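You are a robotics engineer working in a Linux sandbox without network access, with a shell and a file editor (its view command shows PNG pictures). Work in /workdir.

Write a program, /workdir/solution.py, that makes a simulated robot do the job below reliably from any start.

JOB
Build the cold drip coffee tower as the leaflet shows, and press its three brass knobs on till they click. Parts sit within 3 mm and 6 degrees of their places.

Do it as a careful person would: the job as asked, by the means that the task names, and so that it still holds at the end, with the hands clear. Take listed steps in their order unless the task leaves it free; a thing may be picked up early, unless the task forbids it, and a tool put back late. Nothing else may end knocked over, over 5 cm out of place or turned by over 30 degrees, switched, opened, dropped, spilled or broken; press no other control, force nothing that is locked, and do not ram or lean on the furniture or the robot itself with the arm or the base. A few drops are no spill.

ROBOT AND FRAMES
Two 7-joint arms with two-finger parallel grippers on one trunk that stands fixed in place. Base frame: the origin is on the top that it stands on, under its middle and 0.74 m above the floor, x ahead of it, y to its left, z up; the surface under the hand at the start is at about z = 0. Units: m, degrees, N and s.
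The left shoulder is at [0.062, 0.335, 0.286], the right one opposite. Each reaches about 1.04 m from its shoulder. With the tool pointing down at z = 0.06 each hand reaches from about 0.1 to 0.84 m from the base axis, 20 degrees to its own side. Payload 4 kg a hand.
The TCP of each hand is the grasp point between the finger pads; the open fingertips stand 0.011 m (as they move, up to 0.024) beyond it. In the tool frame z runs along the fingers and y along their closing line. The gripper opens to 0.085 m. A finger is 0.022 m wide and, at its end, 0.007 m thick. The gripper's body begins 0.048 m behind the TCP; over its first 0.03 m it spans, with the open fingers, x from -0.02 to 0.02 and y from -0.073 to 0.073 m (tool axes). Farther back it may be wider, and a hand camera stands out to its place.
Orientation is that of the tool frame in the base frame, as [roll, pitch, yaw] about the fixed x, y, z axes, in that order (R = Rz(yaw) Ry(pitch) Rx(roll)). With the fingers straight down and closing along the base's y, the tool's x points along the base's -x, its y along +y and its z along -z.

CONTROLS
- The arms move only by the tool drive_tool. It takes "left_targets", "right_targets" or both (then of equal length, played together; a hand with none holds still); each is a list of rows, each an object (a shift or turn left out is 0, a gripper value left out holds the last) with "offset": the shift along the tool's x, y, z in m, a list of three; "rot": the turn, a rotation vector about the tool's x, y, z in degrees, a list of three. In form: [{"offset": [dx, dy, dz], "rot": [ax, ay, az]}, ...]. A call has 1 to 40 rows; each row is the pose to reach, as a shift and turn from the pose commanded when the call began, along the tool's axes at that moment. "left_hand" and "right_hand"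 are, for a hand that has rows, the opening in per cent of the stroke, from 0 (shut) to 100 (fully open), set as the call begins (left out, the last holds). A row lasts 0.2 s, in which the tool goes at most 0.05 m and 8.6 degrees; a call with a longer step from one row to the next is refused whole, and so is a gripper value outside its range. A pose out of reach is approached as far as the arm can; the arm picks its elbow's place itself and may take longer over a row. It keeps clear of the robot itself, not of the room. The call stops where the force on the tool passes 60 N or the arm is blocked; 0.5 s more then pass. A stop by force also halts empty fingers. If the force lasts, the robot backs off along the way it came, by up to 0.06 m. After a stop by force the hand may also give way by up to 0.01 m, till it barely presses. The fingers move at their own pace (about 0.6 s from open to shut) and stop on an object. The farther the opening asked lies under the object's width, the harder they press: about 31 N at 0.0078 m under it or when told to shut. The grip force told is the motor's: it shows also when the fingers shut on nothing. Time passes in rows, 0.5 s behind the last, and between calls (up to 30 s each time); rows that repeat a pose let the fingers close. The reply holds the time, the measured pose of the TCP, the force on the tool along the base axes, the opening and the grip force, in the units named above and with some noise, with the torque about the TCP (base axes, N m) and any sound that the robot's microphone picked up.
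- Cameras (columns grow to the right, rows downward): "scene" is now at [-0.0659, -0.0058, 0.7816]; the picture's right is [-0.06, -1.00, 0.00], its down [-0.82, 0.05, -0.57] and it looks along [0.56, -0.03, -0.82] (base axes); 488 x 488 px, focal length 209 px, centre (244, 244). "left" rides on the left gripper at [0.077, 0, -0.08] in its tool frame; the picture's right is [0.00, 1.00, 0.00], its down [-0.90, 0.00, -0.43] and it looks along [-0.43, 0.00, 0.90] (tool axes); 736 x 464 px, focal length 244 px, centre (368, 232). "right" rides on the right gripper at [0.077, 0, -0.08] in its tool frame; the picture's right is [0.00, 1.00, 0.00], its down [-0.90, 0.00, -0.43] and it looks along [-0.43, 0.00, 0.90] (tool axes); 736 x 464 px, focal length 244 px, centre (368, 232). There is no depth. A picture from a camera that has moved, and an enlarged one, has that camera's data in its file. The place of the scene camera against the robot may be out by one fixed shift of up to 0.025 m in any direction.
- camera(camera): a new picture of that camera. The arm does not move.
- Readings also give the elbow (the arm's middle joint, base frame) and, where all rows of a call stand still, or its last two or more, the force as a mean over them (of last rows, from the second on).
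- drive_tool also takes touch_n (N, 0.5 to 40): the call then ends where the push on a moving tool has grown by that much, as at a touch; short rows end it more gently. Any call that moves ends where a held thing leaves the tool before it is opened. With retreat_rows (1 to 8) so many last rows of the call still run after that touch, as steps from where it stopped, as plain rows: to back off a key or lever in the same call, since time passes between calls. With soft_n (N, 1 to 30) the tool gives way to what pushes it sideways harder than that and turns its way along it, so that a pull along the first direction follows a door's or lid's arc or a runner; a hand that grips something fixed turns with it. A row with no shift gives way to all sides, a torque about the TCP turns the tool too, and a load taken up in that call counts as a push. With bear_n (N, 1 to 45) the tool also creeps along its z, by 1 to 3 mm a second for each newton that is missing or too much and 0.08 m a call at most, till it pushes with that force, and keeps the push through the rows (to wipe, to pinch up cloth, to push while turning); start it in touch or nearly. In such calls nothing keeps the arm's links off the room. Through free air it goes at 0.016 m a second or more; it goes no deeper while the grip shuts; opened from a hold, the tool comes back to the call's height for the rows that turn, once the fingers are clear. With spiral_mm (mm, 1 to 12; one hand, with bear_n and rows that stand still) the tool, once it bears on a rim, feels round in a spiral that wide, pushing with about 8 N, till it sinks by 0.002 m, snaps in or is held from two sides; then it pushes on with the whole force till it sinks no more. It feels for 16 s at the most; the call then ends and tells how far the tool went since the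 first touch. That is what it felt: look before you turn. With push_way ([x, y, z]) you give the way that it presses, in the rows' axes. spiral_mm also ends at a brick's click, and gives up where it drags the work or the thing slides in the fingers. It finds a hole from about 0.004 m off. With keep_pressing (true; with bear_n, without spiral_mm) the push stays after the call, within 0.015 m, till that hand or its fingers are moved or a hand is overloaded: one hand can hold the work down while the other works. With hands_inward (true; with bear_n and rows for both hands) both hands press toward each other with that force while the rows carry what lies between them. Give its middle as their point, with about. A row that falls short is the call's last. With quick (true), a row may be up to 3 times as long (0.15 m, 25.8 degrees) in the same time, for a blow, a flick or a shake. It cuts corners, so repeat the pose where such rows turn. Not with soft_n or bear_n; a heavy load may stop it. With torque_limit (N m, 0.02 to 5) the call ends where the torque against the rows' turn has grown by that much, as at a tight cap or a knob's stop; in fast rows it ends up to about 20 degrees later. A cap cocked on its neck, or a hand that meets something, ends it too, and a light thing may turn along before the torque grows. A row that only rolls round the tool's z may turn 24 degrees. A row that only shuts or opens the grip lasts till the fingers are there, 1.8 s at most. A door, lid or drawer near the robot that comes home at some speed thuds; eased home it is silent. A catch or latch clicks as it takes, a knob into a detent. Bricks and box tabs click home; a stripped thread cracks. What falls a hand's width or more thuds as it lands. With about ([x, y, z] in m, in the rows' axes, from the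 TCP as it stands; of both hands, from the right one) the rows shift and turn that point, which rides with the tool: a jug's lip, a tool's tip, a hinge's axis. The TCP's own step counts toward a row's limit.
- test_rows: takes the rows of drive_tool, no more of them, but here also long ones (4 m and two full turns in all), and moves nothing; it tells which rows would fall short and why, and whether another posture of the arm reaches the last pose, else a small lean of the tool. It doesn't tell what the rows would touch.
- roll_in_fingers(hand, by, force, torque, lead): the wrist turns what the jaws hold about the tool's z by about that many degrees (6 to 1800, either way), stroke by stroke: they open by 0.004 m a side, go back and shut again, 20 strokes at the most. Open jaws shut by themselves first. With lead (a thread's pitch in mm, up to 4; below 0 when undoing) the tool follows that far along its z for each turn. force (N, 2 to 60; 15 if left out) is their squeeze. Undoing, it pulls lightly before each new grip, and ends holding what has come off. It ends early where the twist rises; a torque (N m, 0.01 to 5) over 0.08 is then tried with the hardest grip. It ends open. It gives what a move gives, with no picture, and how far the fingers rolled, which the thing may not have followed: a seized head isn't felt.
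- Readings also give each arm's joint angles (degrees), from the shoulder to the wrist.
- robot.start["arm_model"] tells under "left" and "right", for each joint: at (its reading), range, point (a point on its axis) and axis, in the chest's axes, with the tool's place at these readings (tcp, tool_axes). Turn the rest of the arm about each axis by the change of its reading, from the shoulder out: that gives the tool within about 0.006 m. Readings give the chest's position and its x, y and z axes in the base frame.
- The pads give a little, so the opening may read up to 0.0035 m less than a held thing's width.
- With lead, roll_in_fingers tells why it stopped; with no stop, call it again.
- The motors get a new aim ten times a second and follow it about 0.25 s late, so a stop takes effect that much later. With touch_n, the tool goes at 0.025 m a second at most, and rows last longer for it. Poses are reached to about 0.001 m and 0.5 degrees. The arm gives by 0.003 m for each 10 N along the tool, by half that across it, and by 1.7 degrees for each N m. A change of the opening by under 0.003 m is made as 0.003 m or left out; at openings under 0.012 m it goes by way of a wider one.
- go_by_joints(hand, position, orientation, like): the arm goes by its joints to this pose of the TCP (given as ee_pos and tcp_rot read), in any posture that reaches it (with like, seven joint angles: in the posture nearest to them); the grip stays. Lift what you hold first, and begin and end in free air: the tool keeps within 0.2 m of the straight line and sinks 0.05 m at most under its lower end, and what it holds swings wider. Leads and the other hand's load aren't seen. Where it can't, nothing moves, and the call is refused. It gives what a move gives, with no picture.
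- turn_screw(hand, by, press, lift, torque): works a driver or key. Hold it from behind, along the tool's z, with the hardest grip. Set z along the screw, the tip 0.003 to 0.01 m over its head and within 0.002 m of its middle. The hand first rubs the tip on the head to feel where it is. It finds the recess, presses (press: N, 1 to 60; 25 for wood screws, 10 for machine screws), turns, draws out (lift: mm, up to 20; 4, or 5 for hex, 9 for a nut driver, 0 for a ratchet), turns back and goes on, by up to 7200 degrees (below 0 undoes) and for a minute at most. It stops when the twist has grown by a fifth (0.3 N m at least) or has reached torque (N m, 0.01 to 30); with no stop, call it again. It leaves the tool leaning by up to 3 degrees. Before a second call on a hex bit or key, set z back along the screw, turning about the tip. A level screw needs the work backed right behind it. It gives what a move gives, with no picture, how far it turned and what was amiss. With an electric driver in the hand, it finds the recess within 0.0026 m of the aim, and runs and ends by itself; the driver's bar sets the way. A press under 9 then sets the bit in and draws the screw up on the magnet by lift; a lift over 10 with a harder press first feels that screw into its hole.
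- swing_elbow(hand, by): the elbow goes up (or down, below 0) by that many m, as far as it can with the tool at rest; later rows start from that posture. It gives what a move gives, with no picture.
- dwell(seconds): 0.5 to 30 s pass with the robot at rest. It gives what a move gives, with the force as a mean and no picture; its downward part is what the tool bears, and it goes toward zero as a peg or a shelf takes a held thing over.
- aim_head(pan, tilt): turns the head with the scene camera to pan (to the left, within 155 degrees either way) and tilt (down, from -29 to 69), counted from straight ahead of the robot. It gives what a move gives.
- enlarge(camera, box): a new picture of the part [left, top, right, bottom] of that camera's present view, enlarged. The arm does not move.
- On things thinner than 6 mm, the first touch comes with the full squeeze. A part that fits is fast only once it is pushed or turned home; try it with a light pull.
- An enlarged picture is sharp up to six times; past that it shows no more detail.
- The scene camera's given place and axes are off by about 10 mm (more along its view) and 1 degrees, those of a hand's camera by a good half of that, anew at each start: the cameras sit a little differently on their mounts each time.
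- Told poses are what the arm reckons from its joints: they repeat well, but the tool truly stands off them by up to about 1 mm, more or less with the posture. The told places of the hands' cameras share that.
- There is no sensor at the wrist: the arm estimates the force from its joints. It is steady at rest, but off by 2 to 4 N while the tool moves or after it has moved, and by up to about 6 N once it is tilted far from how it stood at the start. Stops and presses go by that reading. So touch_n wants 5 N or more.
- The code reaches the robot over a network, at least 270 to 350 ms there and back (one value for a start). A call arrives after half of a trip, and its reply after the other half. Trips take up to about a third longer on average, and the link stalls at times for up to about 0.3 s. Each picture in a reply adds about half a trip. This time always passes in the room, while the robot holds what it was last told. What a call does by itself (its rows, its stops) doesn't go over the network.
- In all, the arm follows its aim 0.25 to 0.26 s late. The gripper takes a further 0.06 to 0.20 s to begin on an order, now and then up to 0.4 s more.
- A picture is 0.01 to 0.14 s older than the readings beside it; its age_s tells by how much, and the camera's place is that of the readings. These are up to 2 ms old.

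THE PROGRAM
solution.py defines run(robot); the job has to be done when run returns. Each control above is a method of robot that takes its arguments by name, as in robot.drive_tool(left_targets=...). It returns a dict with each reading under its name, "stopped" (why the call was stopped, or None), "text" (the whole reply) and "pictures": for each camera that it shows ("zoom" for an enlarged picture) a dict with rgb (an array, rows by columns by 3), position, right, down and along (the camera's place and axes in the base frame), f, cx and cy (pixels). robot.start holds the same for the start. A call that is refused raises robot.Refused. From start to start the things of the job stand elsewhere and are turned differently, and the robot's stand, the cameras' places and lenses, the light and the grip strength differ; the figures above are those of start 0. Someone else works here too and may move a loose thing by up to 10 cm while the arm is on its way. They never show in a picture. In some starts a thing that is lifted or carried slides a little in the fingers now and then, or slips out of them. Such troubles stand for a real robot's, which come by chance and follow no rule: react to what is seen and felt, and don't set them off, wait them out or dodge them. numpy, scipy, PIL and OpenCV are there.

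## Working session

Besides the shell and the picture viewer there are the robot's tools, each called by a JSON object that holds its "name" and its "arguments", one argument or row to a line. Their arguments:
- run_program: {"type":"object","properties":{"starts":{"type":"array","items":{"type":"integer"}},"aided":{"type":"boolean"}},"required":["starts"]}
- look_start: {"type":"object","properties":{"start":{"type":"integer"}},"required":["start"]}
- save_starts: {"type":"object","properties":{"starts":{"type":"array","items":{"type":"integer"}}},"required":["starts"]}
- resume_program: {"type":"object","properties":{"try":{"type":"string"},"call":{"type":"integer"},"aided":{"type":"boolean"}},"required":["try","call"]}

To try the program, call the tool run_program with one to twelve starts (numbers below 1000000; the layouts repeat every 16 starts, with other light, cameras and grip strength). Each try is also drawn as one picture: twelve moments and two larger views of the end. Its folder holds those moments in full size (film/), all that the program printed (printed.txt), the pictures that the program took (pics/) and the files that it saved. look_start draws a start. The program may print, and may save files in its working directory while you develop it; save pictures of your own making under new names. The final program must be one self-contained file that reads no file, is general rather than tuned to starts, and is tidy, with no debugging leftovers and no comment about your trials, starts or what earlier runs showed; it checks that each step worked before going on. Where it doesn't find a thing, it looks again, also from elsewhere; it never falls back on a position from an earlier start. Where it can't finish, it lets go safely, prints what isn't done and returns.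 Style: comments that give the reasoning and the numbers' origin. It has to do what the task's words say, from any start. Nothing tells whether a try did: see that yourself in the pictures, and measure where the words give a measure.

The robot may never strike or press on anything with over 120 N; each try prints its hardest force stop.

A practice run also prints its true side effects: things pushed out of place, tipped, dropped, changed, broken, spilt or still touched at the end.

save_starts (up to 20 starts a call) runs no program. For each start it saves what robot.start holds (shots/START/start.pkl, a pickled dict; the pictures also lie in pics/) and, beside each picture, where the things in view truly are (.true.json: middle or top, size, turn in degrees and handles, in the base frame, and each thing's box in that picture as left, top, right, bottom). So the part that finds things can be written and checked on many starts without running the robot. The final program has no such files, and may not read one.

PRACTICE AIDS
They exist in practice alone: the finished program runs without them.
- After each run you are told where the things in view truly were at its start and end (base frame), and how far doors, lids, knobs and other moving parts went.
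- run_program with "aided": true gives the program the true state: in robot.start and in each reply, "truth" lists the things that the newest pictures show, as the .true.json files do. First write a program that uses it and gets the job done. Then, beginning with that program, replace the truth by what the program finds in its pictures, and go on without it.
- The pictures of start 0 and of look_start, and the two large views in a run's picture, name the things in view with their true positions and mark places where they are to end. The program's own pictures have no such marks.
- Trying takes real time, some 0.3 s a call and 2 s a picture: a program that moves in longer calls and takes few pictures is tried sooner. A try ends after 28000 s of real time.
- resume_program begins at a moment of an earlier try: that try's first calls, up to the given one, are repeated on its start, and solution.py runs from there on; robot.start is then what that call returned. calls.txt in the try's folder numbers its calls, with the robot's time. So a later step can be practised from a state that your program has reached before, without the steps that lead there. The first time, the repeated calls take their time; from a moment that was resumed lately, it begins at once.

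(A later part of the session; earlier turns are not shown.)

View /workdir/runs/002_start1/pics/000_scene.png

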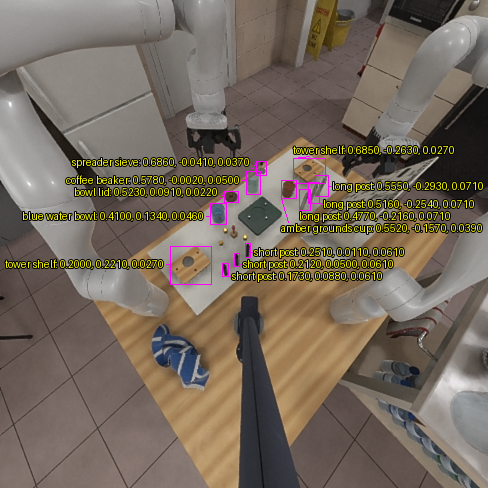

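View /workdir/runs/002_start1/pics/000_right.png

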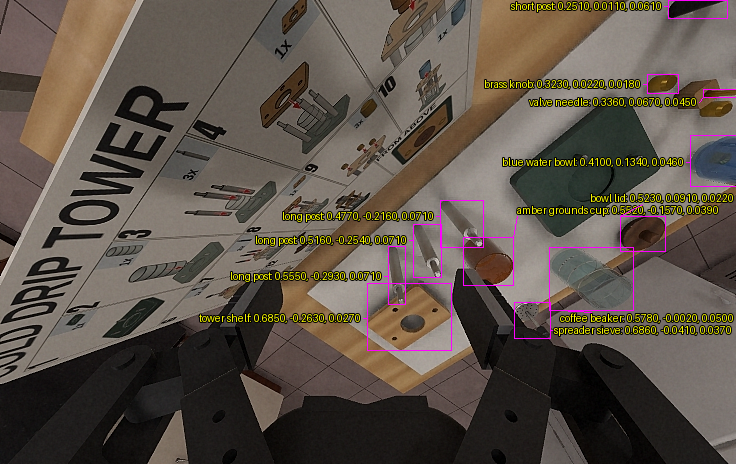

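View /workdir/runs/002_start1/pics/000_left.png

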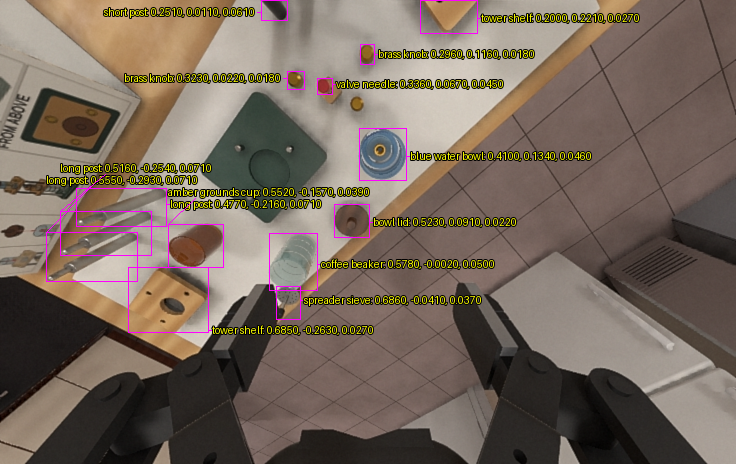

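```bash
cd /workdir; cat > tab.py <<'E'
import json,pickle,sys
import numpy as np
for s in range(16):
    seen={}
    for c in ['scene','left','right']:
        for t in json.load(open(f'shots/{s}/pics/000_{c}.true.json'))['things']:
            seen[(t['name'],tuple(t['centre']))]=t
    d=pickle.load(open(f'shots/{s}/start.pkl','rb'))
    print('---',s,d['left_ee_pos'],d['right_ee_pos'],d['head pan, tilt'],d['chest position'], 'f',[d['pictures'][c]['f'] for c in ['scene','left','right']], d['pictures']['scene']['position'])
    for k in sorted(seen):
        t=seen[k]
        print('  ',t['name'],t['centre'],t['size'],t['yaw'],t['tilt'],{a:b for a,b in t.items() if a not in('name','centre','size','yaw','tilt','box','foot_top_z')})
E
python3 tab.py
```

```text
--- 0 [0.5428, 0.0301, 0.3012] [0.3772, -0.3906, 0.3135] [-3.5, 55.5] [-0.0001, 0.0001, 0.2858] f [209.4, 244.2, 244.2] [-0.0659 -0.0058  0.7816]
   amber grounds cup [0.59, -0.242, 0.039] [0.054, 0.054, 0.062] 109.0 0 {}
   blue water bowl [0.481, 0.064, 0.046] [0.058, 0.058, 0.076] 135.0 0 {}
   bowl lid [0.463, 0.163, 0.022] [0.058, 0.058, 0.028] 111.0 0 {}
   brass knob [0.342, -0.098, 0.018] [0.018, 0.018, 0.019] 107.0 0 {}
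   brass knob [0.404, 0.044, 0.018] [0.018, 0.018, 0.019] -45.0 0 {}
   coffee beaker [0.454, -0.278, 0.047] [0.056, 0.056, 0.084] -99.0 15 {}
   long post [0.548, -0.286, 0.071] [0.016, 0.016, 0.125] 135.0 0 {}
   long post [0.587, -0.325, 0.071] [0.016, 0.016, 0.125] 135.0 0 {}
   long post [0.626, -0.364, 0.071] [0.016, 0.016, 0.125] 135.0 0 {}
   short post [0.244, 0.018, 0.061] [0.016, 0.016, 0.106] 135.0 0 {}
   short post [0.283, -0.021, 0.061] [0.016, 0.016, 0.106] 135.0 0 {}
   short post [0.322, -0.06, 0.061] [0.016, 0.016, 0.106] 135.0 0 {}
   spreader sieve [0.656, -0.028, 0.037] [0.045, 0.045, 0.058] 55.0 0 {}
   tower shelf [0.271, 0.151, 0.027] [0.124, 0.096, 0.01] 135.0 0 {}
   tower shelf [0.755, -0.334, 0.027] [0.124, 0.096, 0.01] 135.0 0 {}
   valve needle [0.407, -0.003, 0.045] [0.014, 0.014, 0.07] 135.0 0 {}
--- 1 [0.4454, 0.114, 0.3115] [0.4312, -0.331, 0.2728] [2.4, 64.3] [0.0001, 0.0001, 0.2859] f [212.9, 244.2, 244.2] [-0.0812  0.0033  0.7683]
   amber grounds cup [0.552, -0.157, 0.039] [0.054, 0.054, 0.062] 132.0 0 {}
   blue water bowl [0.41, 0.134, 0.046] [0.058, 0.058, 0.076] 135.0 0 {}
   bowl lid [0.523, 0.091, 0.022] [0.058, 0.058, 0.028] 161.0 0 {}
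   brass knob [0.296, 0.116, 0.018] [0.018, 0.018, 0.019] 30.0 0 {}
   brass knob [0.323, 0.022, 0.018] [0.018, 0.018, 0.019] -179.0 0 {}
   coffee beaker [0.578, -0.002, 0.05] [0.056, 0.056, 0.084] 14.0 0 {}
   long post [0.477, -0.216, 0.071] [0.016, 0.016, 0.125] 135.0 0 {}
   long post [0.516, -0.254, 0.071] [0.016, 0.016, 0.125] 135.0 0 {}
   long post [0.555, -0.293, 0.071] [0.016, 0.016, 0.125] 135.0 0 {}
   short post [0.173, 0.088, 0.061] [0.016, 0.016, 0.106] 135.0 0 {}
   short post [0.212, 0.05, 0.061] [0.016, 0.016, 0.106] 135.0 0 {}
   short post [0.251, 0.011, 0.061] [0.016, 0.016, 0.106] 135.0 0 {}
   spreader sieve [0.686, -0.041, 0.037] [0.045, 0.045, 0.058] 60.0 0 {}
   tower shelf [0.2, 0.221, 0.027] [0.124, 0.096, 0.01] 135.0 0 {}
   tower shelf [0.685, -0.263, 0.027] [0.124, 0.096, 0.01] 135.0 0 {}
   valve needle [0.336, 0.067, 0.045] [0.014, 0.014, 0.07] 135.0 0 {}
--- 2 [0.4586, 0.033, 0.36] [0.4488, -0.4396, 0.3364] [-4.9, 58.9] [-0.0001, -0.0, 0.2857] f [195.5, 244.2, 244.2] [-0.0717 -0.0076  0.7763]
   amber grounds cup [0.746, -0.203, 0.039] [0.054, 0.054, 0.062] -29.0 0 {}
   blue water bowl [0.489, -0.008, 0.046] [0.058, 0.058, 0.076] 140.0 0 {}
   bowl lid [0.127, 0.076, 0.022] [0.058, 0.058, 0.028] -134.0 0 {}
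   brass knob [0.347, -0.078, 0.018] [0.018, 0.018, 0.019] -32.0 0 {}
   brass knob [0.376, 0.041, 0.018] [0.018, 0.018, 0.019] 107.0 0 {}
   coffee beaker [0.636, -0.092, 0.05] [0.056, 0.056, 0.084] 51.0 0 {}
   long post [0.513, -0.322, 0.071] [0.016, 0.016, 0.125] 135.0 0 {}
   long post [0.552, -0.361, 0.071] [0.016, 0.016, 0.125] 135.0 0 {}
   long post [0.591, -0.399, 0.071] [0.016, 0.016, 0.125] 135.0 0 {}
   short post [0.209, -0.018, 0.061] [0.016, 0.016, 0.106] 135.0 0 {}
   short post [0.247, -0.057, 0.061] [0.016, 0.016, 0.106] 135.0 0 {}
   short post [0.286, -0.095, 0.061] [0.016, 0.016, 0.106] 135.0 0 {}
   spreader sieve [0.589, -0.225, 0.037] [0.045, 0.045, 0.058] -32.0 0 {}
   tower shelf [0.235, 0.115, 0.027] [0.124, 0.096, 0.01] 135.0 0 {}
   tower shelf [0.72, -0.369, 0.027] [0.124, 0.096, 0.01] 135.0 0 {}
   valve needle [0.371, -0.039, 0.045] [0.014, 0.014, 0.07] 135.0 0 {}
--- 3 [0.3683, 0.0767, 0.3345] [0.3678, -0.2758, 0.3441] [-1.6, 54.3] [0.0001, -0.0, 0.2858] f [228.1, 244.2, 244.2] [-0.0639 -0.0028  0.7837]
   amber grounds cup [0.804, -0.201, 0.039] [0.054, 0.054, 0.062] 8.0 0 {}
   blue water bowl [0.481, 0.064, 0.046] [0.058, 0.058, 0.076] 135.0 0 {}
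   bowl lid [0.363, 0.211, 0.022] [0.058, 0.058, 0.028] 8.0 0 {}
   brass knob [0.315, 0.018, 0.018] [0.018, 0.018, 0.019] 9.0 0 {}
   brass knob [0.356, -0.026, 0.018] [0.018, 0.018, 0.019] 101.0 0 {}
   coffee beaker [0.443, -0.228, 0.05] [0.056, 0.056, 0.084] 103.0 0 {}
   long post [0.548, -0.286, 0.071] [0.016, 0.016, 0.125] 135.0 0 {}
   long post [0.587, -0.325, 0.071] [0.016, 0.016, 0.125] 135.0 0 {}
   long post [0.626, -0.364, 0.071] [0.016, 0.016, 0.125] 135.0 0 {}
   short post [0.244, 0.018, 0.061] [0.016, 0.016, 0.106] 135.0 0 {}
   short post [0.283, -0.021, 0.061] [0.016, 0.016, 0.106] 135.0 0 {}
   short post [0.322, -0.06, 0.061] [0.016, 0.016, 0.106] 135.0 0 {}
   spreader sieve [0.572, -0.218, 0.037] [0.045, 0.045, 0.058] 11.0 0 {}
   tower shelf [0.271, 0.151, 0.027] [0.124, 0.096, 0.01] 135.0 0 {}
   tower shelf [0.755, -0.334, 0.027] [0.124, 0.096, 0.01] 135.0 0 {}
   valve needle [0.407, -0.003, 0.045] [0.014, 0.014, 0.07] 135.0 0 {}
--- 4 [0.5406, 0.0544, 0.3427] [0.5045, -0.4596, 0.3428] [-1.4, 54.9] [-0.0001, -0.0001, 0.2858] f [231.2, 244.2, 244.2] [-0.0647 -0.0024  0.7828]
   amber grounds cup [0.651, -0.027, 0.039] [0.054, 0.054, 0.062] -111.0 0 {}
   blue water bowl [0.427, 0.085, 0.046] [0.058, 0.058, 0.076] -35.0 0 {}
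   bowl lid [0.449, 0.19, 0.022] [0.058, 0.058, 0.028] -20.0 0 {}
   brass knob [0.375, -0.018, 0.018] [0.018, 0.018, 0.019] 90.0 0 {}
   brass knob [0.378, -0.114, 0.018] [0.018, 0.018, 0.019] -9.0 0 {}
   coffee beaker [0.752, -0.194, 0.05] [0.056, 0.056, 0.084] 138.0 0 {}
   long post [0.548, -0.286, 0.071] [0.016, 0.016, 0.125] 135.0 0 {}
   long post [0.587, -0.325, 0.071] [0.016, 0.016, 0.125] 135.0 0 {}
   long post [0.626, -0.364, 0.071] [0.016, 0.016, 0.125] 135.0 0 {}
   short post [0.244, 0.018, 0.061] [0.016, 0.016, 0.106] 135.0 0 {}
   short post [0.283, -0.021, 0.061] [0.016, 0.016, 0.106] 135.0 0 {}
   short post [0.322, -0.06, 0.061] [0.016, 0.016, 0.106] 135.0 0 {}
   spreader sieve [0.615, -0.262, 0.037] [0.045, 0.045, 0.058] -74.0 0 {}
   tower shelf [0.271, 0.151, 0.027] [0.124, 0.096, 0.01] 135.0 0 {}
   tower shelf [0.755, -0.334, 0.027] [0.124, 0.096, 0.01] 135.0 0 {}
   valve needle [0.407, -0.003, 0.045] [0.014, 0.014, 0.07] 135.0 0 {}
--- 5 [0.3697, 0.0746, 0.356] [0.5283, -0.3583, 0.3036] [-3.9, 54.4] [0.0, 0.0001, 0.2859] f [201.6, 244.2, 244.2] [-0.0641 -0.0065  0.7836]
   amber grounds cup [0.802, -0.211, 0.039] [0.054, 0.054, 0.062] -155.0 0 {}
   blue water bowl [0.44, 0.108, 0.046] [0.058, 0.058, 0.076] -156.0 0 {}
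   bowl lid [0.37, -0.168, 0.022] [0.058, 0.058, 0.028] -86.0 0 {}
   brass knob [0.35, 0.097, 0.018] [0.018, 0.018, 0.019] 94.0 0 {}
   brass knob [0.477, 0.016, 0.018] [0.018, 0.018, 0.019] -6.0 0 {}
   coffee beaker [0.662, -0.177, 0.05] [0.056, 0.056, 0.084] 32.0 0 {}
   long post [0.548, -0.286, 0.071] [0.016, 0.016, 0.125] 135.0 0 {}
   long post [0.587, -0.325, 0.071] [0.016, 0.016, 0.125] 135.0 0 {}
   long post [0.626, -0.364, 0.071] [0.016, 0.016, 0.125] 135.0 0 {}
   short post [0.244, 0.018, 0.061] [0.016, 0.016, 0.106] 135.0 0 {}
   short post [0.283, -0.021, 0.061] [0.016, 0.016, 0.106] 135.0 0 {}
   short post [0.322, -0.06, 0.061] [0.016, 0.016, 0.106] 135.0 0 {}
   spreader sieve [0.453, -0.243, 0.037] [0.045, 0.045, 0.058] -90.0 0 {}
   tower shelf [0.271, 0.151, 0.027] [0.124, 0.096, 0.01] 135.0 0 {}
   tower shelf [0.755, -0.334, 0.027] [0.124, 0.096, 0.01] 135.0 0 {}
   valve needle [0.407, -0.003, 0.045] [0.014, 0.014, 0.07] 135.0 0 {}
--- 6 [0.4518, 0.083, 0.285] [0.3572, -0.2894, 0.3525] [-3.1, 57.6] [-0.0, 0.0, 0.2857] f [185.1, 244.2, 244.2] [-0.0693 -0.0049  0.7784]
   amber grounds cup [0.428, -0.224, 0.039] [0.054, 0.054, 0.062] 0.0 0 {}
   blue water bowl [0.428, 0.074, 0.046] [0.058, 0.058, 0.076] -94.0 0 {}
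   bowl lid [0.533, 0.109, 0.022] [0.058, 0.058, 0.028] 174.0 0 {}
   brass knob [0.35, 0.002, 0.018] [0.018, 0.018, 0.019] 149.0 0 {}
   brass knob [0.399, 0.144, 0.018] [0.018, 0.018, 0.019] -152.0 0 {}
   coffee beaker [0.492, -0.326, 0.046] [0.056, 0.056, 0.084] -49.0 11 {}
   long post [0.513, -0.251, 0.071] [0.016, 0.016, 0.125] 135.0 0 {}
   long post [0.552, -0.29, 0.071] [0.016, 0.016, 0.125] 135.0 0 {}
   long post [0.59, -0.329, 0.071] [0.016, 0.016, 0.125] 135.0 0 {}
   short post [0.209, 0.053, 0.061] [0.016, 0.016, 0.106] 135.0 0 {}
   short post [0.247, 0.014, 0.061] [0.016, 0.016, 0.106] 135.0 0 {}
   short post [0.286, -0.025, 0.061] [0.016, 0.016, 0.106] 135.0 0 {}
   spreader sieve [0.643, 0.023, 0.035] [0.045, 0.045, 0.058] -119.0 21 {}
   tower shelf [0.235, 0.186, 0.027] [0.124, 0.096, 0.01] 135.0 0 {}
   tower shelf [0.72, -0.298, 0.027] [0.124, 0.096, 0.01] 135.0 0 {}
   valve needle [0.371, 0.032, 0.045] [0.014, 0.014, 0.07] 135.0 0 {}
--- 7 [0.4543, 0.071, 0.2639] [0.4504, -0.3047, 0.2857] [-0.1, 53.5] [0.0002, -0.0001, 0.2858] f [225.2, 244.2, 244.2] [-6.250e-02 -2.000e-04  7.851e-01]
   amber grounds cup [0.617, -0.195, 0.039] [0.054, 0.054, 0.062] 52.0 0 {}
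   blue water bowl [0.421, 0.067, 0.046] [0.058, 0.058, 0.076] -102.0 0 {}
   bowl lid [0.37, 0.203, 0.022] [0.058, 0.058, 0.028] 62.0 0 {}
   brass knob [0.301, 0.055, 0.018] [0.018, 0.018, 0.019] 124.0 0 {}
   brass knob [0.359, 0.113, 0.018] [0.018, 0.018, 0.019] -180.0 0 {}
   coffee beaker [0.673, -0.054, 0.05] [0.056, 0.056, 0.084] -176.0 0 {}
   long post [0.548, -0.286, 0.071] [0.016, 0.016, 0.125] 135.0 0 {}
   long post [0.587, -0.325, 0.071] [0.016, 0.016, 0.125] 135.0 0 {}
   long post [0.626, -0.364, 0.071] [0.016, 0.016, 0.125] 135.0 0 {}
   short post [0.244, 0.018, 0.061] [0.016, 0.016, 0.106] 135.0 0 {}
   short post [0.283, -0.021, 0.061] [0.016, 0.016, 0.106] 135.0 0 {}
   short post [0.322, -0.06, 0.061] [0.016, 0.016, 0.106] 135.0 0 {}
   spreader sieve [0.432, -0.262, 0.033] [0.045, 0.045, 0.058] 57.0 13 {}
   tower shelf [0.271, 0.151, 0.027] [0.124, 0.096, 0.01] 135.0 0 {}
   tower shelf [0.755, -0.334, 0.027] [0.124, 0.096, 0.01] 135.0 0 {}
   valve needle [0.407, -0.003, 0.045] [0.014, 0.014, 0.07] 135.0 0 {}
--- 8 [0.5432, 0.0198, 0.2966] [0.518, -0.4954, 0.2904] [-7.5, 57.0] [-0.0001, 0.0001, 0.2857] f [246.4, 244.2, 244.2] [-0.069  -0.012   0.7793]
   amber grounds cup [0.639, -0.199, 0.039] [0.054, 0.054, 0.062] 41.0 0 {}
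   blue water bowl [0.445, 0.028, 0.046] [0.058, 0.058, 0.076] 135.0 0 {}
   bowl lid [0.389, 0.092, 0.022] [0.058, 0.058, 0.028] 135.0 0 {}
   brass knob [0.369, 0.013, 0.018] [0.018, 0.018, 0.019] -175.0 0 {}
   coffee beaker [0.598, -0.124, 0.05] [0.056, 0.056, 0.084] -130.0 0 {}
   cold drip tower leaflet [0.404, -0.555, 0.133] [0.42, 0.193, 0.265] 124.0 0 {}
   long post [0.513, -0.322, 0.071] [0.016, 0.016, 0.125] 135.0 0 {}
   long post [0.552, -0.361, 0.071] [0.016, 0.016, 0.125] 135.0 0 {}
   long post [0.591, -0.399, 0.071] [0.016, 0.016, 0.125] 135.0 0 {}
   short post [0.209, -0.018, 0.061] [0.016, 0.016, 0.106] 135.0 0 {}
   short post [0.247, -0.057, 0.061] [0.016, 0.016, 0.106] 135.0 0 {}
   short post [0.286, -0.095, 0.061] [0.016, 0.016, 0.106] 135.0 0 {}
   spreader sieve [0.752, -0.261, 0.037] [0.045, 0.045, 0.058] 64.0 0 {}
   tower shelf [0.235, 0.115, 0.027] [0.124, 0.096, 0.01] 135.0 0 {}
   tower shelf [0.72, -0.369, 0.027] [0.124, 0.096, 0.01] 135.0 0 {}
   valve needle [0.371, -0.039, 0.045] [0.014, 0.014, 0.07] 135.0 0 {}
--- 9 [0.4515, 0.0886, 0.324] [0.4387, -0.4268, 0.2834] [-4.9, 54.6] [-0.0002, -0.0001, 0.2857] f [231.0, 244.2, 244.2] [-0.0646 -0.0082  0.7833]
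   amber grounds cup [0.813, -0.177, 0.039] [0.054, 0.054, 0.062] 156.0 0 {}
   blue water bowl [0.481, 0.064, 0.046] [0.058, 0.058, 0.076] 135.0 0 {}
   bowl lid [0.408, 0.169, 0.022] [0.058, 0.058, 0.028] 58.0 0 {}
   brass knob [0.369, -0.013, 0.018] [0.018, 0.018, 0.019] -20.0 0 {}
   brass knob [0.4, -0.052, 0.018] [0.018, 0.018, 0.019] 44.0 0 {}
   coffee beaker [0.594, -0.229, 0.05] [0.056, 0.056, 0.084] 114.0 0 {}
   long post [0.548, -0.286, 0.071] [0.016, 0.016, 0.125] 135.0 0 {}
   long post [0.587, -0.325, 0.071] [0.016, 0.016, 0.125] 135.0 0 {}
   long post [0.626, -0.364, 0.071] [0.016, 0.016, 0.125] 135.0 0 {}
   short post [0.244, 0.018, 0.061] [0.016, 0.016, 0.106] 135.0 0 {}
   short post [0.283, -0.021, 0.061] [0.016, 0.016, 0.106] 135.0 0 {}
   short post [0.322, -0.06, 0.061] [0.016, 0.016, 0.106] 135.0 0 {}
   spreader sieve [0.658, -0.019, 0.037] [0.045, 0.045, 0.058] 154.0 0 {}
   tower shelf [0.271, 0.151, 0.027] [0.124, 0.096, 0.01] 135.0 0 {}
   tower shelf [0.755, -0.334, 0.027] [0.124, 0.096, 0.01] 135.0 0 {}
   valve needle [0.407, -0.003, 0.045] [0.014, 0.014, 0.07] 135.0 0 {}
--- 10 [0.4587, 0.0312, 0.3601] [0.4121, -0.3552, 0.3457] [-16.5, 52.4] [0.0001, -0.0002, 0.2857] f [198.4, 244.2, 244.2] [-0.0649 -0.0281  0.7869]
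   amber grounds cup [0.74, -0.179, 0.039] [0.054, 0.054, 0.062] -84.0 0 {}
   blue water bowl [0.41, 0.064, 0.046] [0.058, 0.058, 0.076] 135.0 0 {}
   bowl lid [0.353, -0.194, 0.022] [0.058, 0.058, 0.028] 166.0 0 {}
   brass knob [0.269, 0.083, 0.018] [0.018, 0.018, 0.019] 173.0 0 {}
   brass knob [0.275, -0.028, 0.018] [0.018, 0.018, 0.019] -49.0 0 {}
   coffee beaker [0.621, -0.093, 0.05] [0.056, 0.056, 0.084] -54.0 0 {}
   long post [0.477, -0.286, 0.071] [0.016, 0.016, 0.125] 135.0 0 {}
   long post [0.516, -0.325, 0.071] [0.016, 0.016, 0.125] 135.0 0 {}
   long post [0.555, -0.364, 0.071] [0.016, 0.016, 0.125] 135.0 0 {}
   short post [0.173, 0.018, 0.061] [0.016, 0.016, 0.106] 135.0 0 {}
   short post [0.212, -0.021, 0.061] [0.016, 0.016, 0.106] 135.0 0 {}
   short post [0.251, -0.06, 0.061] [0.016, 0.016, 0.106] 135.0 0 {}
   spreader sieve [0.495, -0.391, 0.034] [0.045, 0.045, 0.058] -5.0 15 {}
   tower shelf [0.2, 0.151, 0.027] [0.124, 0.096, 0.01] 135.0 0 {}
   tower shelf [0.685, -0.334, 0.027] [0.124, 0.096, 0.01] 135.0 0 {}
   valve needle [0.336, -0.003, 0.045] [0.014, 0.014, 0.07] 135.0 0 {}
--- 11 [0.4599, 0.0232, 0.3606] [0.5352, -0.413, 0.2996] [-3.0, 54.1] [-0.0001, -0.0001, 0.2857] f [240.3, 244.2, 244.2] [-0.0636 -0.005   0.7841]
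   amber grounds cup [0.814, -0.189, 0.039] [0.054, 0.054, 0.062] -170.0 0 {}
   blue water bowl [0.443, 0.057, 0.046] [0.058, 0.058, 0.076] -154.0 0 {}
   bowl lid [0.383, 0.232, 0.022] [0.058, 0.058, 0.028] 27.0 0 {}
   brass knob [0.319, -0.011, 0.018] [0.018, 0.018, 0.019] 172.0 0 {}
   brass knob [0.509, 0.011, 0.018] [0.018, 0.018, 0.019] -39.0 0 {}
   coffee beaker [0.663, -0.08, 0.05] [0.056, 0.056, 0.084] 111.0 0 {}
   long post [0.548, -0.286, 0.071] [0.016, 0.016, 0.125] 135.0 0 {}
   long post [0.587, -0.325, 0.071] [0.016, 0.016, 0.125] 135.0 0 {}
   long post [0.626, -0.364, 0.071] [0.016, 0.016, 0.125] 135.0 0 {}
   short post [0.244, 0.018, 0.061] [0.016, 0.016, 0.106] 135.0 0 {}
   short post [0.283, -0.021, 0.061] [0.016, 0.016, 0.106] 135.0 0 {}
   short post [0.322, -0.06, 0.061] [0.016, 0.016, 0.106] 135.0 0 {}
   spreader sieve [0.447, -0.229, 0.037] [0.045, 0.045, 0.058] -58.0 0 {}
   tower shelf [0.271, 0.151, 0.027] [0.124, 0.096, 0.01] 135.0 0 {}
   tower shelf [0.755, -0.334, 0.027] [0.124, 0.096, 0.01] 135.0 0 {}
   valve needle [0.407, -0.003, 0.045] [0.014, 0.014, 0.07] 135.0 0 {}
--- 12 [0.5381, 0.0673, 0.3454] [0.4289, -0.3343, 0.2779] [-3.1, 59.6] [-0.0002, -0.0, 0.2857] f [229.4, 244.2, 244.2] [-0.0727 -0.0048  0.7753]
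   amber grounds cup [0.796, -0.147, 0.039] [0.054, 0.054, 0.062] 98.0 0 {}
   blue water bowl [0.481, 0.064, 0.046] [0.058, 0.058, 0.076] 135.0 0 {}
   bowl lid [0.424, 0.127, 0.022] [0.058, 0.058, 0.028] 135.0 0 {}
   brass knob [0.351, -0.009, 0.018] [0.018, 0.018, 0.019] -104.0 0 {}
   brass knob [0.383, -0.042, 0.018] [0.018, 0.018, 0.019] 98.0 0 {}
   coffee beaker [0.648, -0.041, 0.05] [0.056, 0.056, 0.084] -14.0 0 {}
   long post [0.548, -0.286, 0.071] [0.016, 0.016, 0.125] 135.0 0 {}
   long post [0.587, -0.325, 0.071] [0.016, 0.016, 0.125] 135.0 0 {}
   long post [0.626, -0.364, 0.071] [0.016, 0.016, 0.125] 135.0 0 {}
   short post [0.244, 0.018, 0.061] [0.016, 0.016, 0.106] 135.0 0 {}
   short post [0.283, -0.021, 0.061] [0.016, 0.016, 0.106] 135.0 0 {}
   short post [0.322, -0.06, 0.061] [0.016, 0.016, 0.106] 135.0 0 {}
   spreader sieve [0.705, -0.211, 0.037] [0.045, 0.045, 0.058] 3.0 0 {}
   tower shelf [0.271, 0.151, 0.027] [0.124, 0.096, 0.01] 135.0 0 {}
   tower shelf [0.755, -0.334, 0.027] [0.124, 0.096, 0.01] 135.0 0 {}
   valve needle [0.407, -0.003, 0.045] [0.014, 0.014, 0.07] 135.0 0 {}
--- 13 [0.4599, 0.0091, 0.3599] [0.4881, -0.3868, 0.318] [-3.1, 57.5] [-0.0002, -0.0, 0.2858] f [198.2, 244.2, 244.2] [-0.0692 -0.0049  0.7785]
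   amber grounds cup [0.755, -0.177, 0.039] [0.054, 0.054, 0.062] 113.0 0 {}
   blue water bowl [0.41, 0.064, 0.046] [0.058, 0.058, 0.076] 135.0 0 {}
   bowl lid [0.354, 0.127, 0.022] [0.058, 0.058, 0.028] 135.0 0 {}
   brass knob [0.321, 0.045, 0.018] [0.018, 0.018, 0.019] -50.0 0 {}
   brass knob [0.386, 0.007, 0.018] [0.018, 0.018, 0.019] -82.0 0 {}
   coffee beaker [0.622, -0.069, 0.05] [0.056, 0.056, 0.084] 138.0 0 {}
   long post [0.477, -0.286, 0.071] [0.016, 0.016, 0.125] 135.0 0 {}
   long post [0.516, -0.325, 0.071] [0.016, 0.016, 0.125] 135.0 0 {}
   long post [0.555, -0.364, 0.071] [0.016, 0.016, 0.125] 135.0 0 {}
   short post [0.173, 0.018, 0.061] [0.016, 0.016, 0.106] 135.0 0 {}
   short post [0.212, -0.021, 0.061] [0.016, 0.016, 0.106] 135.0 0 {}
   short post [0.251, -0.06, 0.061] [0.016, 0.016, 0.106] 135.0 0 {}
   spreader sieve [0.648, -0.177, 0.037] [0.045, 0.045, 0.058] 146.0 0 {}
   tower shelf [0.2, 0.151, 0.027] [0.124, 0.096, 0.01] 135.0 0 {}
   tower shelf [0.685, -0.334, 0.027] [0.124, 0.096, 0.01] 135.0 0 {}
   valve needle [0.336, -0.003, 0.045] [0.014, 0.014, 0.07] 135.0 0 {}
--- 14 [0.4585, 0.0336, 0.3607] [0.4185, -0.467, 0.2613] [-8.5, 61.7] [0.0002, 0.0, 0.2858] f [243.6, 244.2, 244.2] [-0.0772 -0.0123  0.7722]
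   amber grounds cup [0.645, -0.219, 0.039] [0.054, 0.054, 0.062] 39.0 0 {}
   blue water bowl [0.434, 0.013, 0.046] [0.058, 0.058, 0.076] 144.0 0 {}
   bowl lid [0.385, 0.153, 0.022] [0.058, 0.058, 0.028] -65.0 0 {}
   brass knob [0.266, -0.023, 0.018] [0.018, 0.018, 0.019] -8.0 0 {}
   brass knob [0.29, 0.031, 0.018] [0.018, 0.018, 0.019] -91.0 0 {}
   coffee beaker [0.653, -0.112, 0.05] [0.056, 0.056, 0.084] 9.0 0 {}
   long post [0.513, -0.322, 0.071] [0.016, 0.016, 0.125] 135.0 0 {}
   long post [0.552, -0.361, 0.071] [0.016, 0.016, 0.125] 135.0 0 {}
   long post [0.591, -0.399, 0.071] [0.016, 0.016, 0.125] 135.0 0 {}
   short post [0.209, -0.018, 0.061] [0.016, 0.016, 0.106] 135.0 0 {}
   short post [0.247, -0.057, 0.061] [0.016, 0.016, 0.106] 135.0 0 {}
   short post [0.286, -0.095, 0.061] [0.016, 0.016, 0.106] 135.0 0 {}
   spreader sieve [0.545, -0.442, 0.033] [0.045, 0.045, 0.058] 57.0 15 {}
   tower shelf [0.235, 0.115, 0.027] [0.124, 0.096, 0.01] 135.0 0 {}
   tower shelf [0.72, -0.369, 0.027] [0.124, 0.096, 0.01] 135.0 0 {}
   valve needle [0.371, -0.039, 0.045] [0.014, 0.014, 0.07] 135.0 0 {}
--- 15 [0.4596, 0.0126, 0.3599] [0.4806, -0.3569, 0.3147] [-1.0, 54.0] [0.0001, 0.0, 0.2859] f [238.0, 244.2, 244.2] [-0.0634 -0.0017  0.7842]
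   amber grounds cup [0.459, -0.245, 0.039] [0.054, 0.054, 0.062] -168.0 0 {}
   blue water bowl [0.481, 0.064, 0.046] [0.058, 0.058, 0.076] 135.0 0 {}
   bowl lid [0.604, 0.017, 0.022] [0.058, 0.058, 0.028] -151.0 0 {}
   brass knob [0.395, 0.04, 0.018] [0.018, 0.018, 0.019] -159.0 0 {}
   brass knob [0.445, -0.008, 0.018] [0.018, 0.018, 0.019] 61.0 0 {}
   coffee beaker [0.704, -0.056, 0.05] [0.056, 0.056, 0.084] -2.0 0 {}
   long post [0.548, -0.286, 0.071] [0.016, 0.016, 0.125] 135.0 0 {}
   long post [0.587, -0.325, 0.071] [0.016, 0.016, 0.125] 135.0 0 {}
   long post [0.626, -0.364, 0.071] [0.016, 0.016, 0.125] 135.0 0 {}
   short post [0.244, 0.018, 0.061] [0.016, 0.016, 0.106] 135.0 0 {}
   short post [0.283, -0.021, 0.061] [0.016, 0.016, 0.106] 135.0 0 {}
   short post [0.322, -0.06, 0.061] [0.016, 0.016, 0.106] 135.0 0 {}
   spreader sieve [0.815, -0.165, 0.037] [0.045, 0.045, 0.058] 77.0 0 {}
   tower shelf [0.271, 0.151, 0.027] [0.124, 0.096, 0.01] 135.0 0 {}
   tower shelf [0.755, -0.334, 0.027] [0.124, 0.096, 0.01] 135.0 0 {}
   valve needle [0.407, -0.003, 0.045] [0.014, 0.014, 0.07] 135.0 0 {}
```

```bash
cd /workdir; python3 -c "
from PIL import Image
for k in range(2):
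  W=Image.new('RGB',(4*488,2*488))
  for i in range(8):
    W.paste(Image.open(f'shots/{i+8*k}/pics/000_scene.png'),((i%4)*488,(i//4)*488))
  W.save(f'pics/scenes{k}.png')
"
```

```text
(no output)
```

View /workdir/pics/scenes0.png

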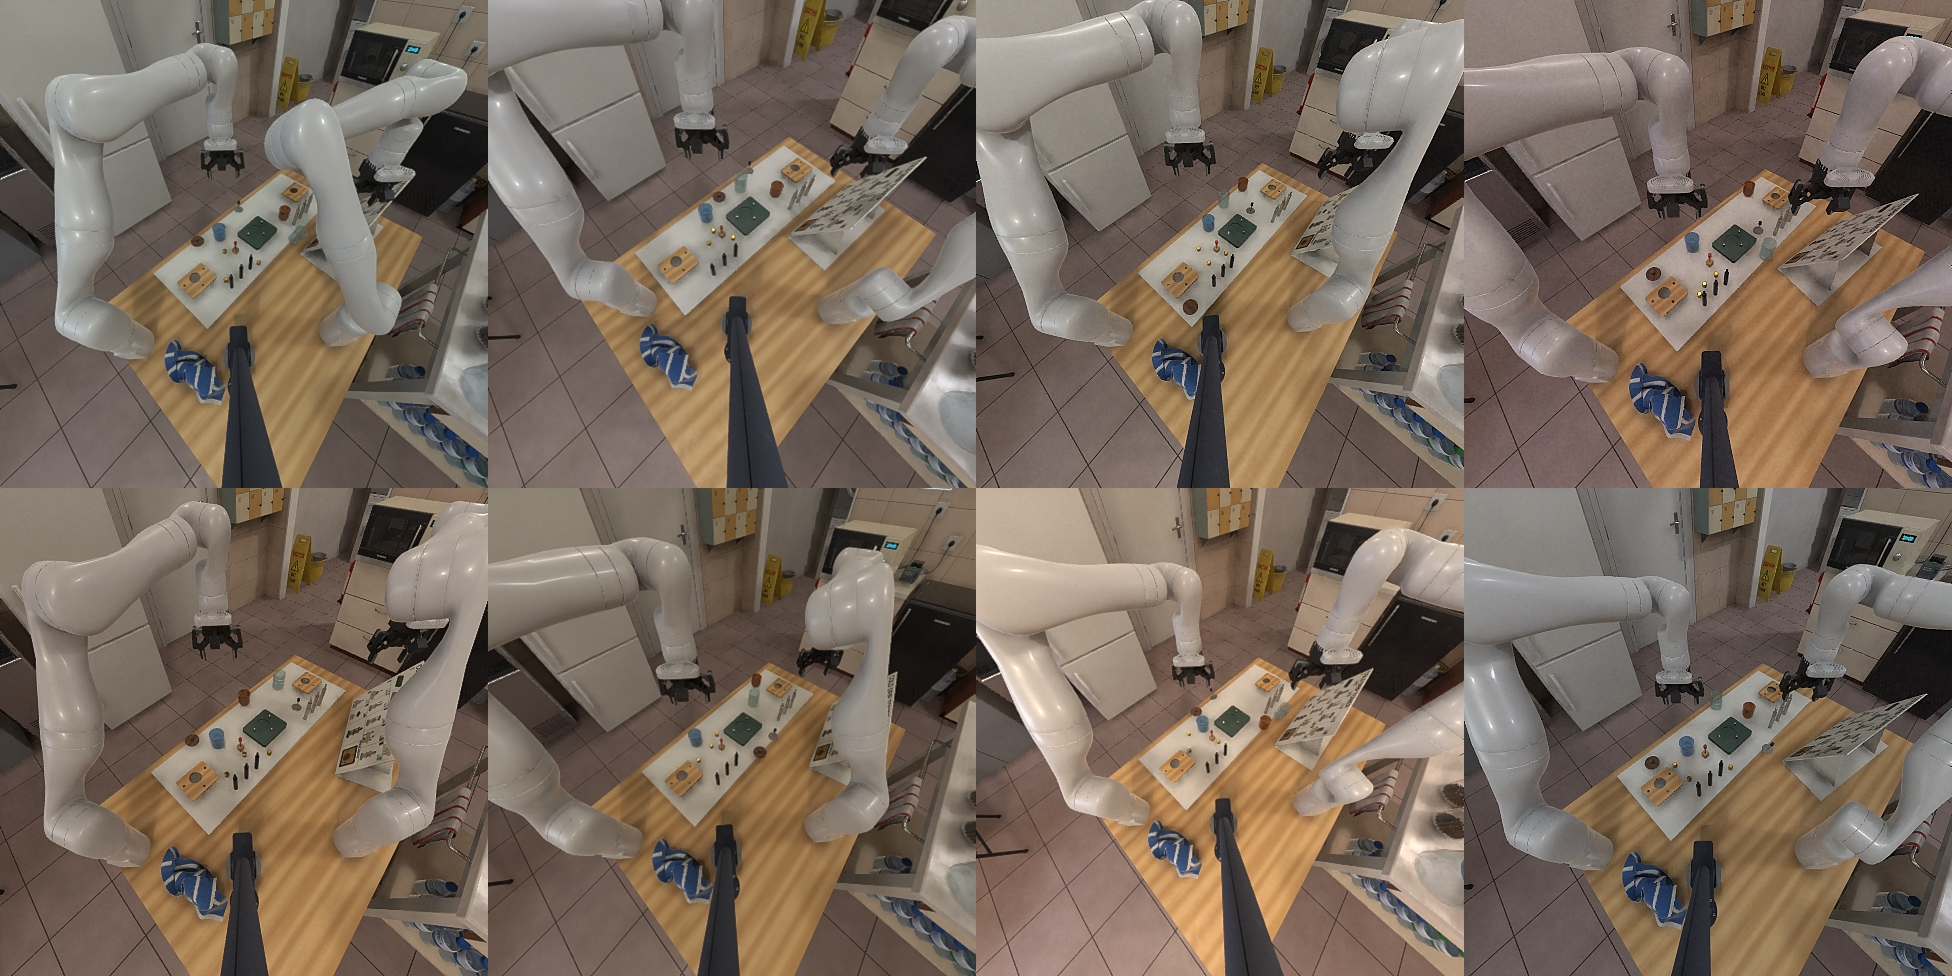

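```bash
cd /workdir; mkdir -p dev; cat > dev/base.py <<'E'
import numpy as np, cv2, json, pickle, os, time
from scipy.spatial.transform import Rotation as Rot
def Rrpy(r): return Rot.from_euler('xyz', r, degrees=True).as_matrix()
def rpy(R): return Rot.from_matrix(R).as_euler('xyz', degrees=True).tolist()
def Rdown(yaw):
    # yaw: direction (deg) in which the camera looks (= -tool x)
    return Rot.from_euler('z', yaw, degrees=True).as_matrix() @ np.diag([-1., 1, -1])
class D:
    def __init__(s, robot):
        s.r = robot; s.last = robot.start; s.n = 0
    def pose(s, h):
        return np.array(s.last[h+'_ee_pos'], float), Rrpy(s.last[h+'_tcp_rot'])
    def rows(s, h, p, R, step=0.04, astep=7.5, hold=0):
        p0, R0 = s.pose(h)
        d = R0.T @ (np.array(p) - p0); rv = Rot.from_matrix(R0.T @ R).as_rotvec(degrees=True)
        n = max(1, int(np.ceil(max(np.linalg.norm(d)/step, np.linalg.norm(rv)/astep))))
        rows = [dict(offset=(d*i/n).tolist(), rot=(rv*i/n).tolist()) for i in range(1, n+1)]
        return rows + [rows[-1]]*hold
    def move(s, h, p, R=None, grip=None, step=0.04, astep=7.5, hold=0, **kw):
        if R is None: R = s.pose(h)[1]
        rows = s.rows(h, p, R, step, astep, hold)
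        kw[h+'_targets'] = rows
        if grip is not None: kw[h+'_hand'] = grip
        s.last = s.r.drive_tool(**kw)
        print('move', h, np.round(p, 4), '->', s.last[h+'_ee_pos'], s.last[h+'_tcp_rot'], 'F', s.last[h+'_wrist_force'], 'w', s.last[h+'_width'], 'q', s.last[h+'_joint angles'], s.last['stopped'], 't', s.last['time_s'])
        return s.last
    def joints(s, h, p, R, like=None):
        kw = {} if like is None else dict(like=like)
        s.last = s.r.go_by_joints(hand=h, position=list(map(float, p)), orientation=rpy(R), **kw)
        print('joints', h, s.last[h+'_ee_pos'], s.last[h+'_tcp_rot'], s.last[h+'_joint angles'], s.last['stopped'], s.last['time_s'])
E
cat > dev/e1.py <<'E'
def run(robot):
    d = D(robot)
    print(os.getcwd(), os.listdir('.'))
    print([a for a in dir(robot) if not a.startswith('_')])
    r = d.move('right', [0.40, -0.39, 0.45])
    print(r['text']); print(r.keys(), list(r['pictures']))
    R = Rdown(-146) @ Rot.from_euler('y', -25, degrees=True).as_matrix()
    print(R)
    t = robot.test_rows(right_targets=d.rows('right', [0.60, -0.41, 0.30], R))
    print(t['text'])
    d.joints('right', [0.60, -0.41, 0.33], R)
    r = robot.camera(camera='right')
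    print(r['text'])
    for box in ([150,0,590,280],[150,0,370,140],[370,0,590,140],[150,140,370,280],[370,140,590,280]):
        r = robot.enlarge(camera='right', box=box)
        print({k:(v if k!='rgb' else v.shape) for k,v in r['pictures']['zoom'].items()}, r.get('time_s'))
E
cat dev/base.py dev/e1.py > solution.py
```

```text
(no output)
```

{"name": "run_program", "arguments": {
  "starts": [0],
  "aided": true
}}

```text
start 0: the program crashed; ended at 3 s after 3 calls; force stops 0; side effects: none; picture: runs/003_start0/film.png
truly, at the start (base frame, m): long post middle [0.626, -0.364, 0.071], turned 135.0 degrees; short post middle [0.322, -0.06, 0.061], turned 135.0 degrees; long post middle [0.587, -0.325, 0.071], turned 135.0 degrees; short post middle [0.283, -0.021, 0.061], turned 135.0 degrees; long post middle [0.548, -0.286, 0.071], turned 135.0 degrees; short post middle [0.244, 0.018, 0.061], turned 135.0 degrees; tower shelf middle [0.755, -0.334, 0.027], turned 135.0 degrees; tower shelf middle [0.271, 0.151, 0.027], turned 135.0 degrees; coffee beaker middle [0.454, -0.278, 0.047], turned -99.0 degrees; amber grounds cup middle [0.59, -0.242, 0.039], turned 109.0 degrees; spreader sieve middle [0.656, -0.028, 0.037], turned 55.0 degrees; blue water bowl middle [0.481, 0.064, 0.046], turned 135.0 degrees; valve needle middle [0.407, -0.003, 0.045], turned 135.0 degrees; bowl lid middle [0.463, 0.163, 0.022], turned 111.0 degrees; brass knob middle [0.404, 0.044, 0.018], turned -45.0 degrees; brass knob middle [0.342, -0.098, 0.018], turned 107.0 degrees
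truly, at the end (base frame, m): long post middle [0.626, -0.364, 0.071], turned 135.0 degrees; short post middle [0.322, -0.06, 0.061], turned 135.0 degrees; long post middle [0.587, -0.325, 0.071], turned 135.0 degrees; short post middle [0.283, -0.021, 0.061], turned 135.0 degrees; long post middle [0.548, -0.286, 0.071], turned 135.0 degrees; short post middle [0.244, 0.018, 0.061], turned 135.0 degrees; tower shelf middle [0.755, -0.334, 0.027], turned 135.0 degrees; tower shelf middle [0.271, 0.151, 0.027], turned 135.0 degrees; coffee beaker middle [0.454, -0.278, 0.047], turned -99.0 degrees; amber grounds cup middle [0.59, -0.242, 0.039], turned 109.0 degrees; spreader sieve middle [0.656, -0.028, 0.037], turned 55.0 degrees; blue water bowl middle [0.481, 0.064, 0.046], turned 135.0 degrees; valve needle middle [0.407, -0.003, 0.045], turned 135.0 degrees; bowl lid middle [0.463, 0.163, 0.022], turned 111.0 degrees; brass knob middle [0.404, 0.044, 0.018], turned -45.0 degrees; brass knob middle [0.342, -0.098, 0.018], turned 107.0 degrees
 q [-134.5, -29.1, -76.1, 73.7, -30.3, 110.9, -131.4] None t 1.6
time_s: 1.6
left_ee_pos: [0.5428, 0.03, 0.3011]
left_tcp_rot: [-179.8, 0.0, -180.0]
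left_wrist_force: [0.0, 0.0, 0.0]
left_wrist_torque: [0.0, 0.01, 0.0]
left_width: 0.0853
left_grip_force: 0.1
left_joint angles: [22.9, 38.6, -20.0, 54.3, 12.2, 88.7, 141.0]
left_elbow: [0.3031, 0.234, 0.616]
right_ee_pos: [0.3995, -0.3903, 0.45]
right_tcp_rot: [-179.9, -0.1, -180.0]
right_wrist_force: [0.2, -2.0, -0.3]
right_wrist_torque: [0.42, -0.07, -0.05]
right_width: 0.0853
right_grip_force: 0.0
right_joint angles: [-134.5, -29.1, -76.1, 73.7, -30.3, 110.9, -131.4]
right_elbow: [0.1999, -0.1732, 0.65]
right joints allow a turn about the tool's z of: [50.0, -330.0]
chest position: [-0.0001, 0.0001, 0.2858]
chest axes: [[1.0, 0.0, 0.0], [0.0, 1.0, 0.0], [0.0, 0.0, 1.0]]
head pan, tilt: [-3.5, 55.5]
dict_keys(['stopped', 'text', 'time_s', 'left_ee_pos', 'left_tcp_rot', 'left_wrist_force', 'left_wrist_torque', 'left_width', 'left_grip_force', 'left_joint angles', 'left_elbow', 'right_ee_pos', 'right_tcp_rot', 'right_wrist_force', 'right_wrist_torque', 'right_width', 'right_grip_force', 'right_joint angles', 'right_elbow', "right joints allow a turn about the tool's z of", 'chest position', 'chest axes', 'head pan, tilt', 'truth', 'pictures']) []
[[ 0.75136321  0.5591929  -0.35036642]
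 [ 0.50680088 -0.82903757 -0.23632513]
 [-0.42261826  0.         -0.90630779]]
right hand would fall short: row 9, 10, 11, 12, 13, 14, 15, 16, 17, 18, 19, 20 (row 9: joint 6, 7 at its end (1 is at the shoulder); short by 0.013 m and 7.0 degrees; another posture of the arm reaches the last pose)
Traceback (most recent call last):
  File "solution.py", line 41, in run
    d.joints('right', [0.60, -0.41, 0.33], R)
    ~~~~~~~~^^^^^^^^^^^^^^^^^^^^^^^^^^^^^^^^^
  File "solution.py", line 29, in joints
    s.last = s.r.go_by_joints(hand=h, position=list(map(float, p)), orientation=rpy(R), **kw)
             ~~~~~~~~~~~~~~~~^^^^^^^^^^^^^^^^^^^^^^^^^^^^^^^^^^^^^^^^^^^^^^^^^^^^^^^^^^^^^^^^
Refused: it found no way there; nothing moved
```

```bash
cd /workdir; ls runs/003_start0 runs/003_start0/*; cat runs/003_start0/calls.txt; head -5 runs/003_start0/printed.txt | cut -c1-600; cat > dev/e1.py <<'E'
def run(robot):
    d = D(robot)
    r = d.move('right', [0.48, -0.39, 0.40])
    d.move('right', [0.52, -0.39, 0.38], Rdown(107))
    d.move('right', [0.56, -0.39, 0.36], Rdown(214))
    R = Rdown(-146) @ Rot.from_euler('y', -25, degrees=True).as_matrix()
    t = robot.test_rows(right_targets=d.rows('right', [0.58, -0.42, 0.30], R))
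    print(t['text'])
    d.move('right', [0.58, -0.42, 0.30], R)
    r = robot.camera(camera='right')
    print(r['text'], r['truth'])
    for box in ([150,0,590,280],[150,0,370,140],[370,0,590,140],[150,140,370,280],[370,140,590,280]):
        r = robot.enlarge(camera='right', box=box)
        print({k:(v if k!='rgb' else v.shape) for k,v in r['pictures']['zoom'].items()}, r.get('time_s'))
E
cat dev/base.py dev/e1.py > solution.py
```

```text
runs/003_start0/calls.txt
runs/003_start0/film.png
runs/003_start0/printed.txt
runs/003_start0/solution.py

runs/003_start0:
calls.txt
film
film.png
pics
printed.txt
solution.py

runs/003_start0/film:
00_0s.png
01_0s.png
02_0s.png
03_0s.png
04_0s.png
05_0s.png
06_3s.png
07_3s.png
08_3s.png
09_3s.png
10_3s.png
11_3s.png

runs/003_start0/pics:
000_left.json
000_left.png
000_right.json
000_right.png
000_scene.json
000_scene.png
1 1.6 s drive_tool
2 1.9 s test_rows
/workdir/runs/003_start0 ['.link', 'solution.py', 'printed.txt', 'pics']
['Refused', 'start']
move right [ 0.4  -0.39  0.45] -> [0.3995, -0.3903, 0.45] [-179.9, -0.1, -180.0] F [0.2, -2.0, -0.3] w 0.0853 q [-134.5, -29.1, -76.1, 73.7, -30.3, 110.9, -131.4] None t 1.6
time_s: 1.6
left_ee_pos: [0.5428, 0.03, 0.3011]
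```

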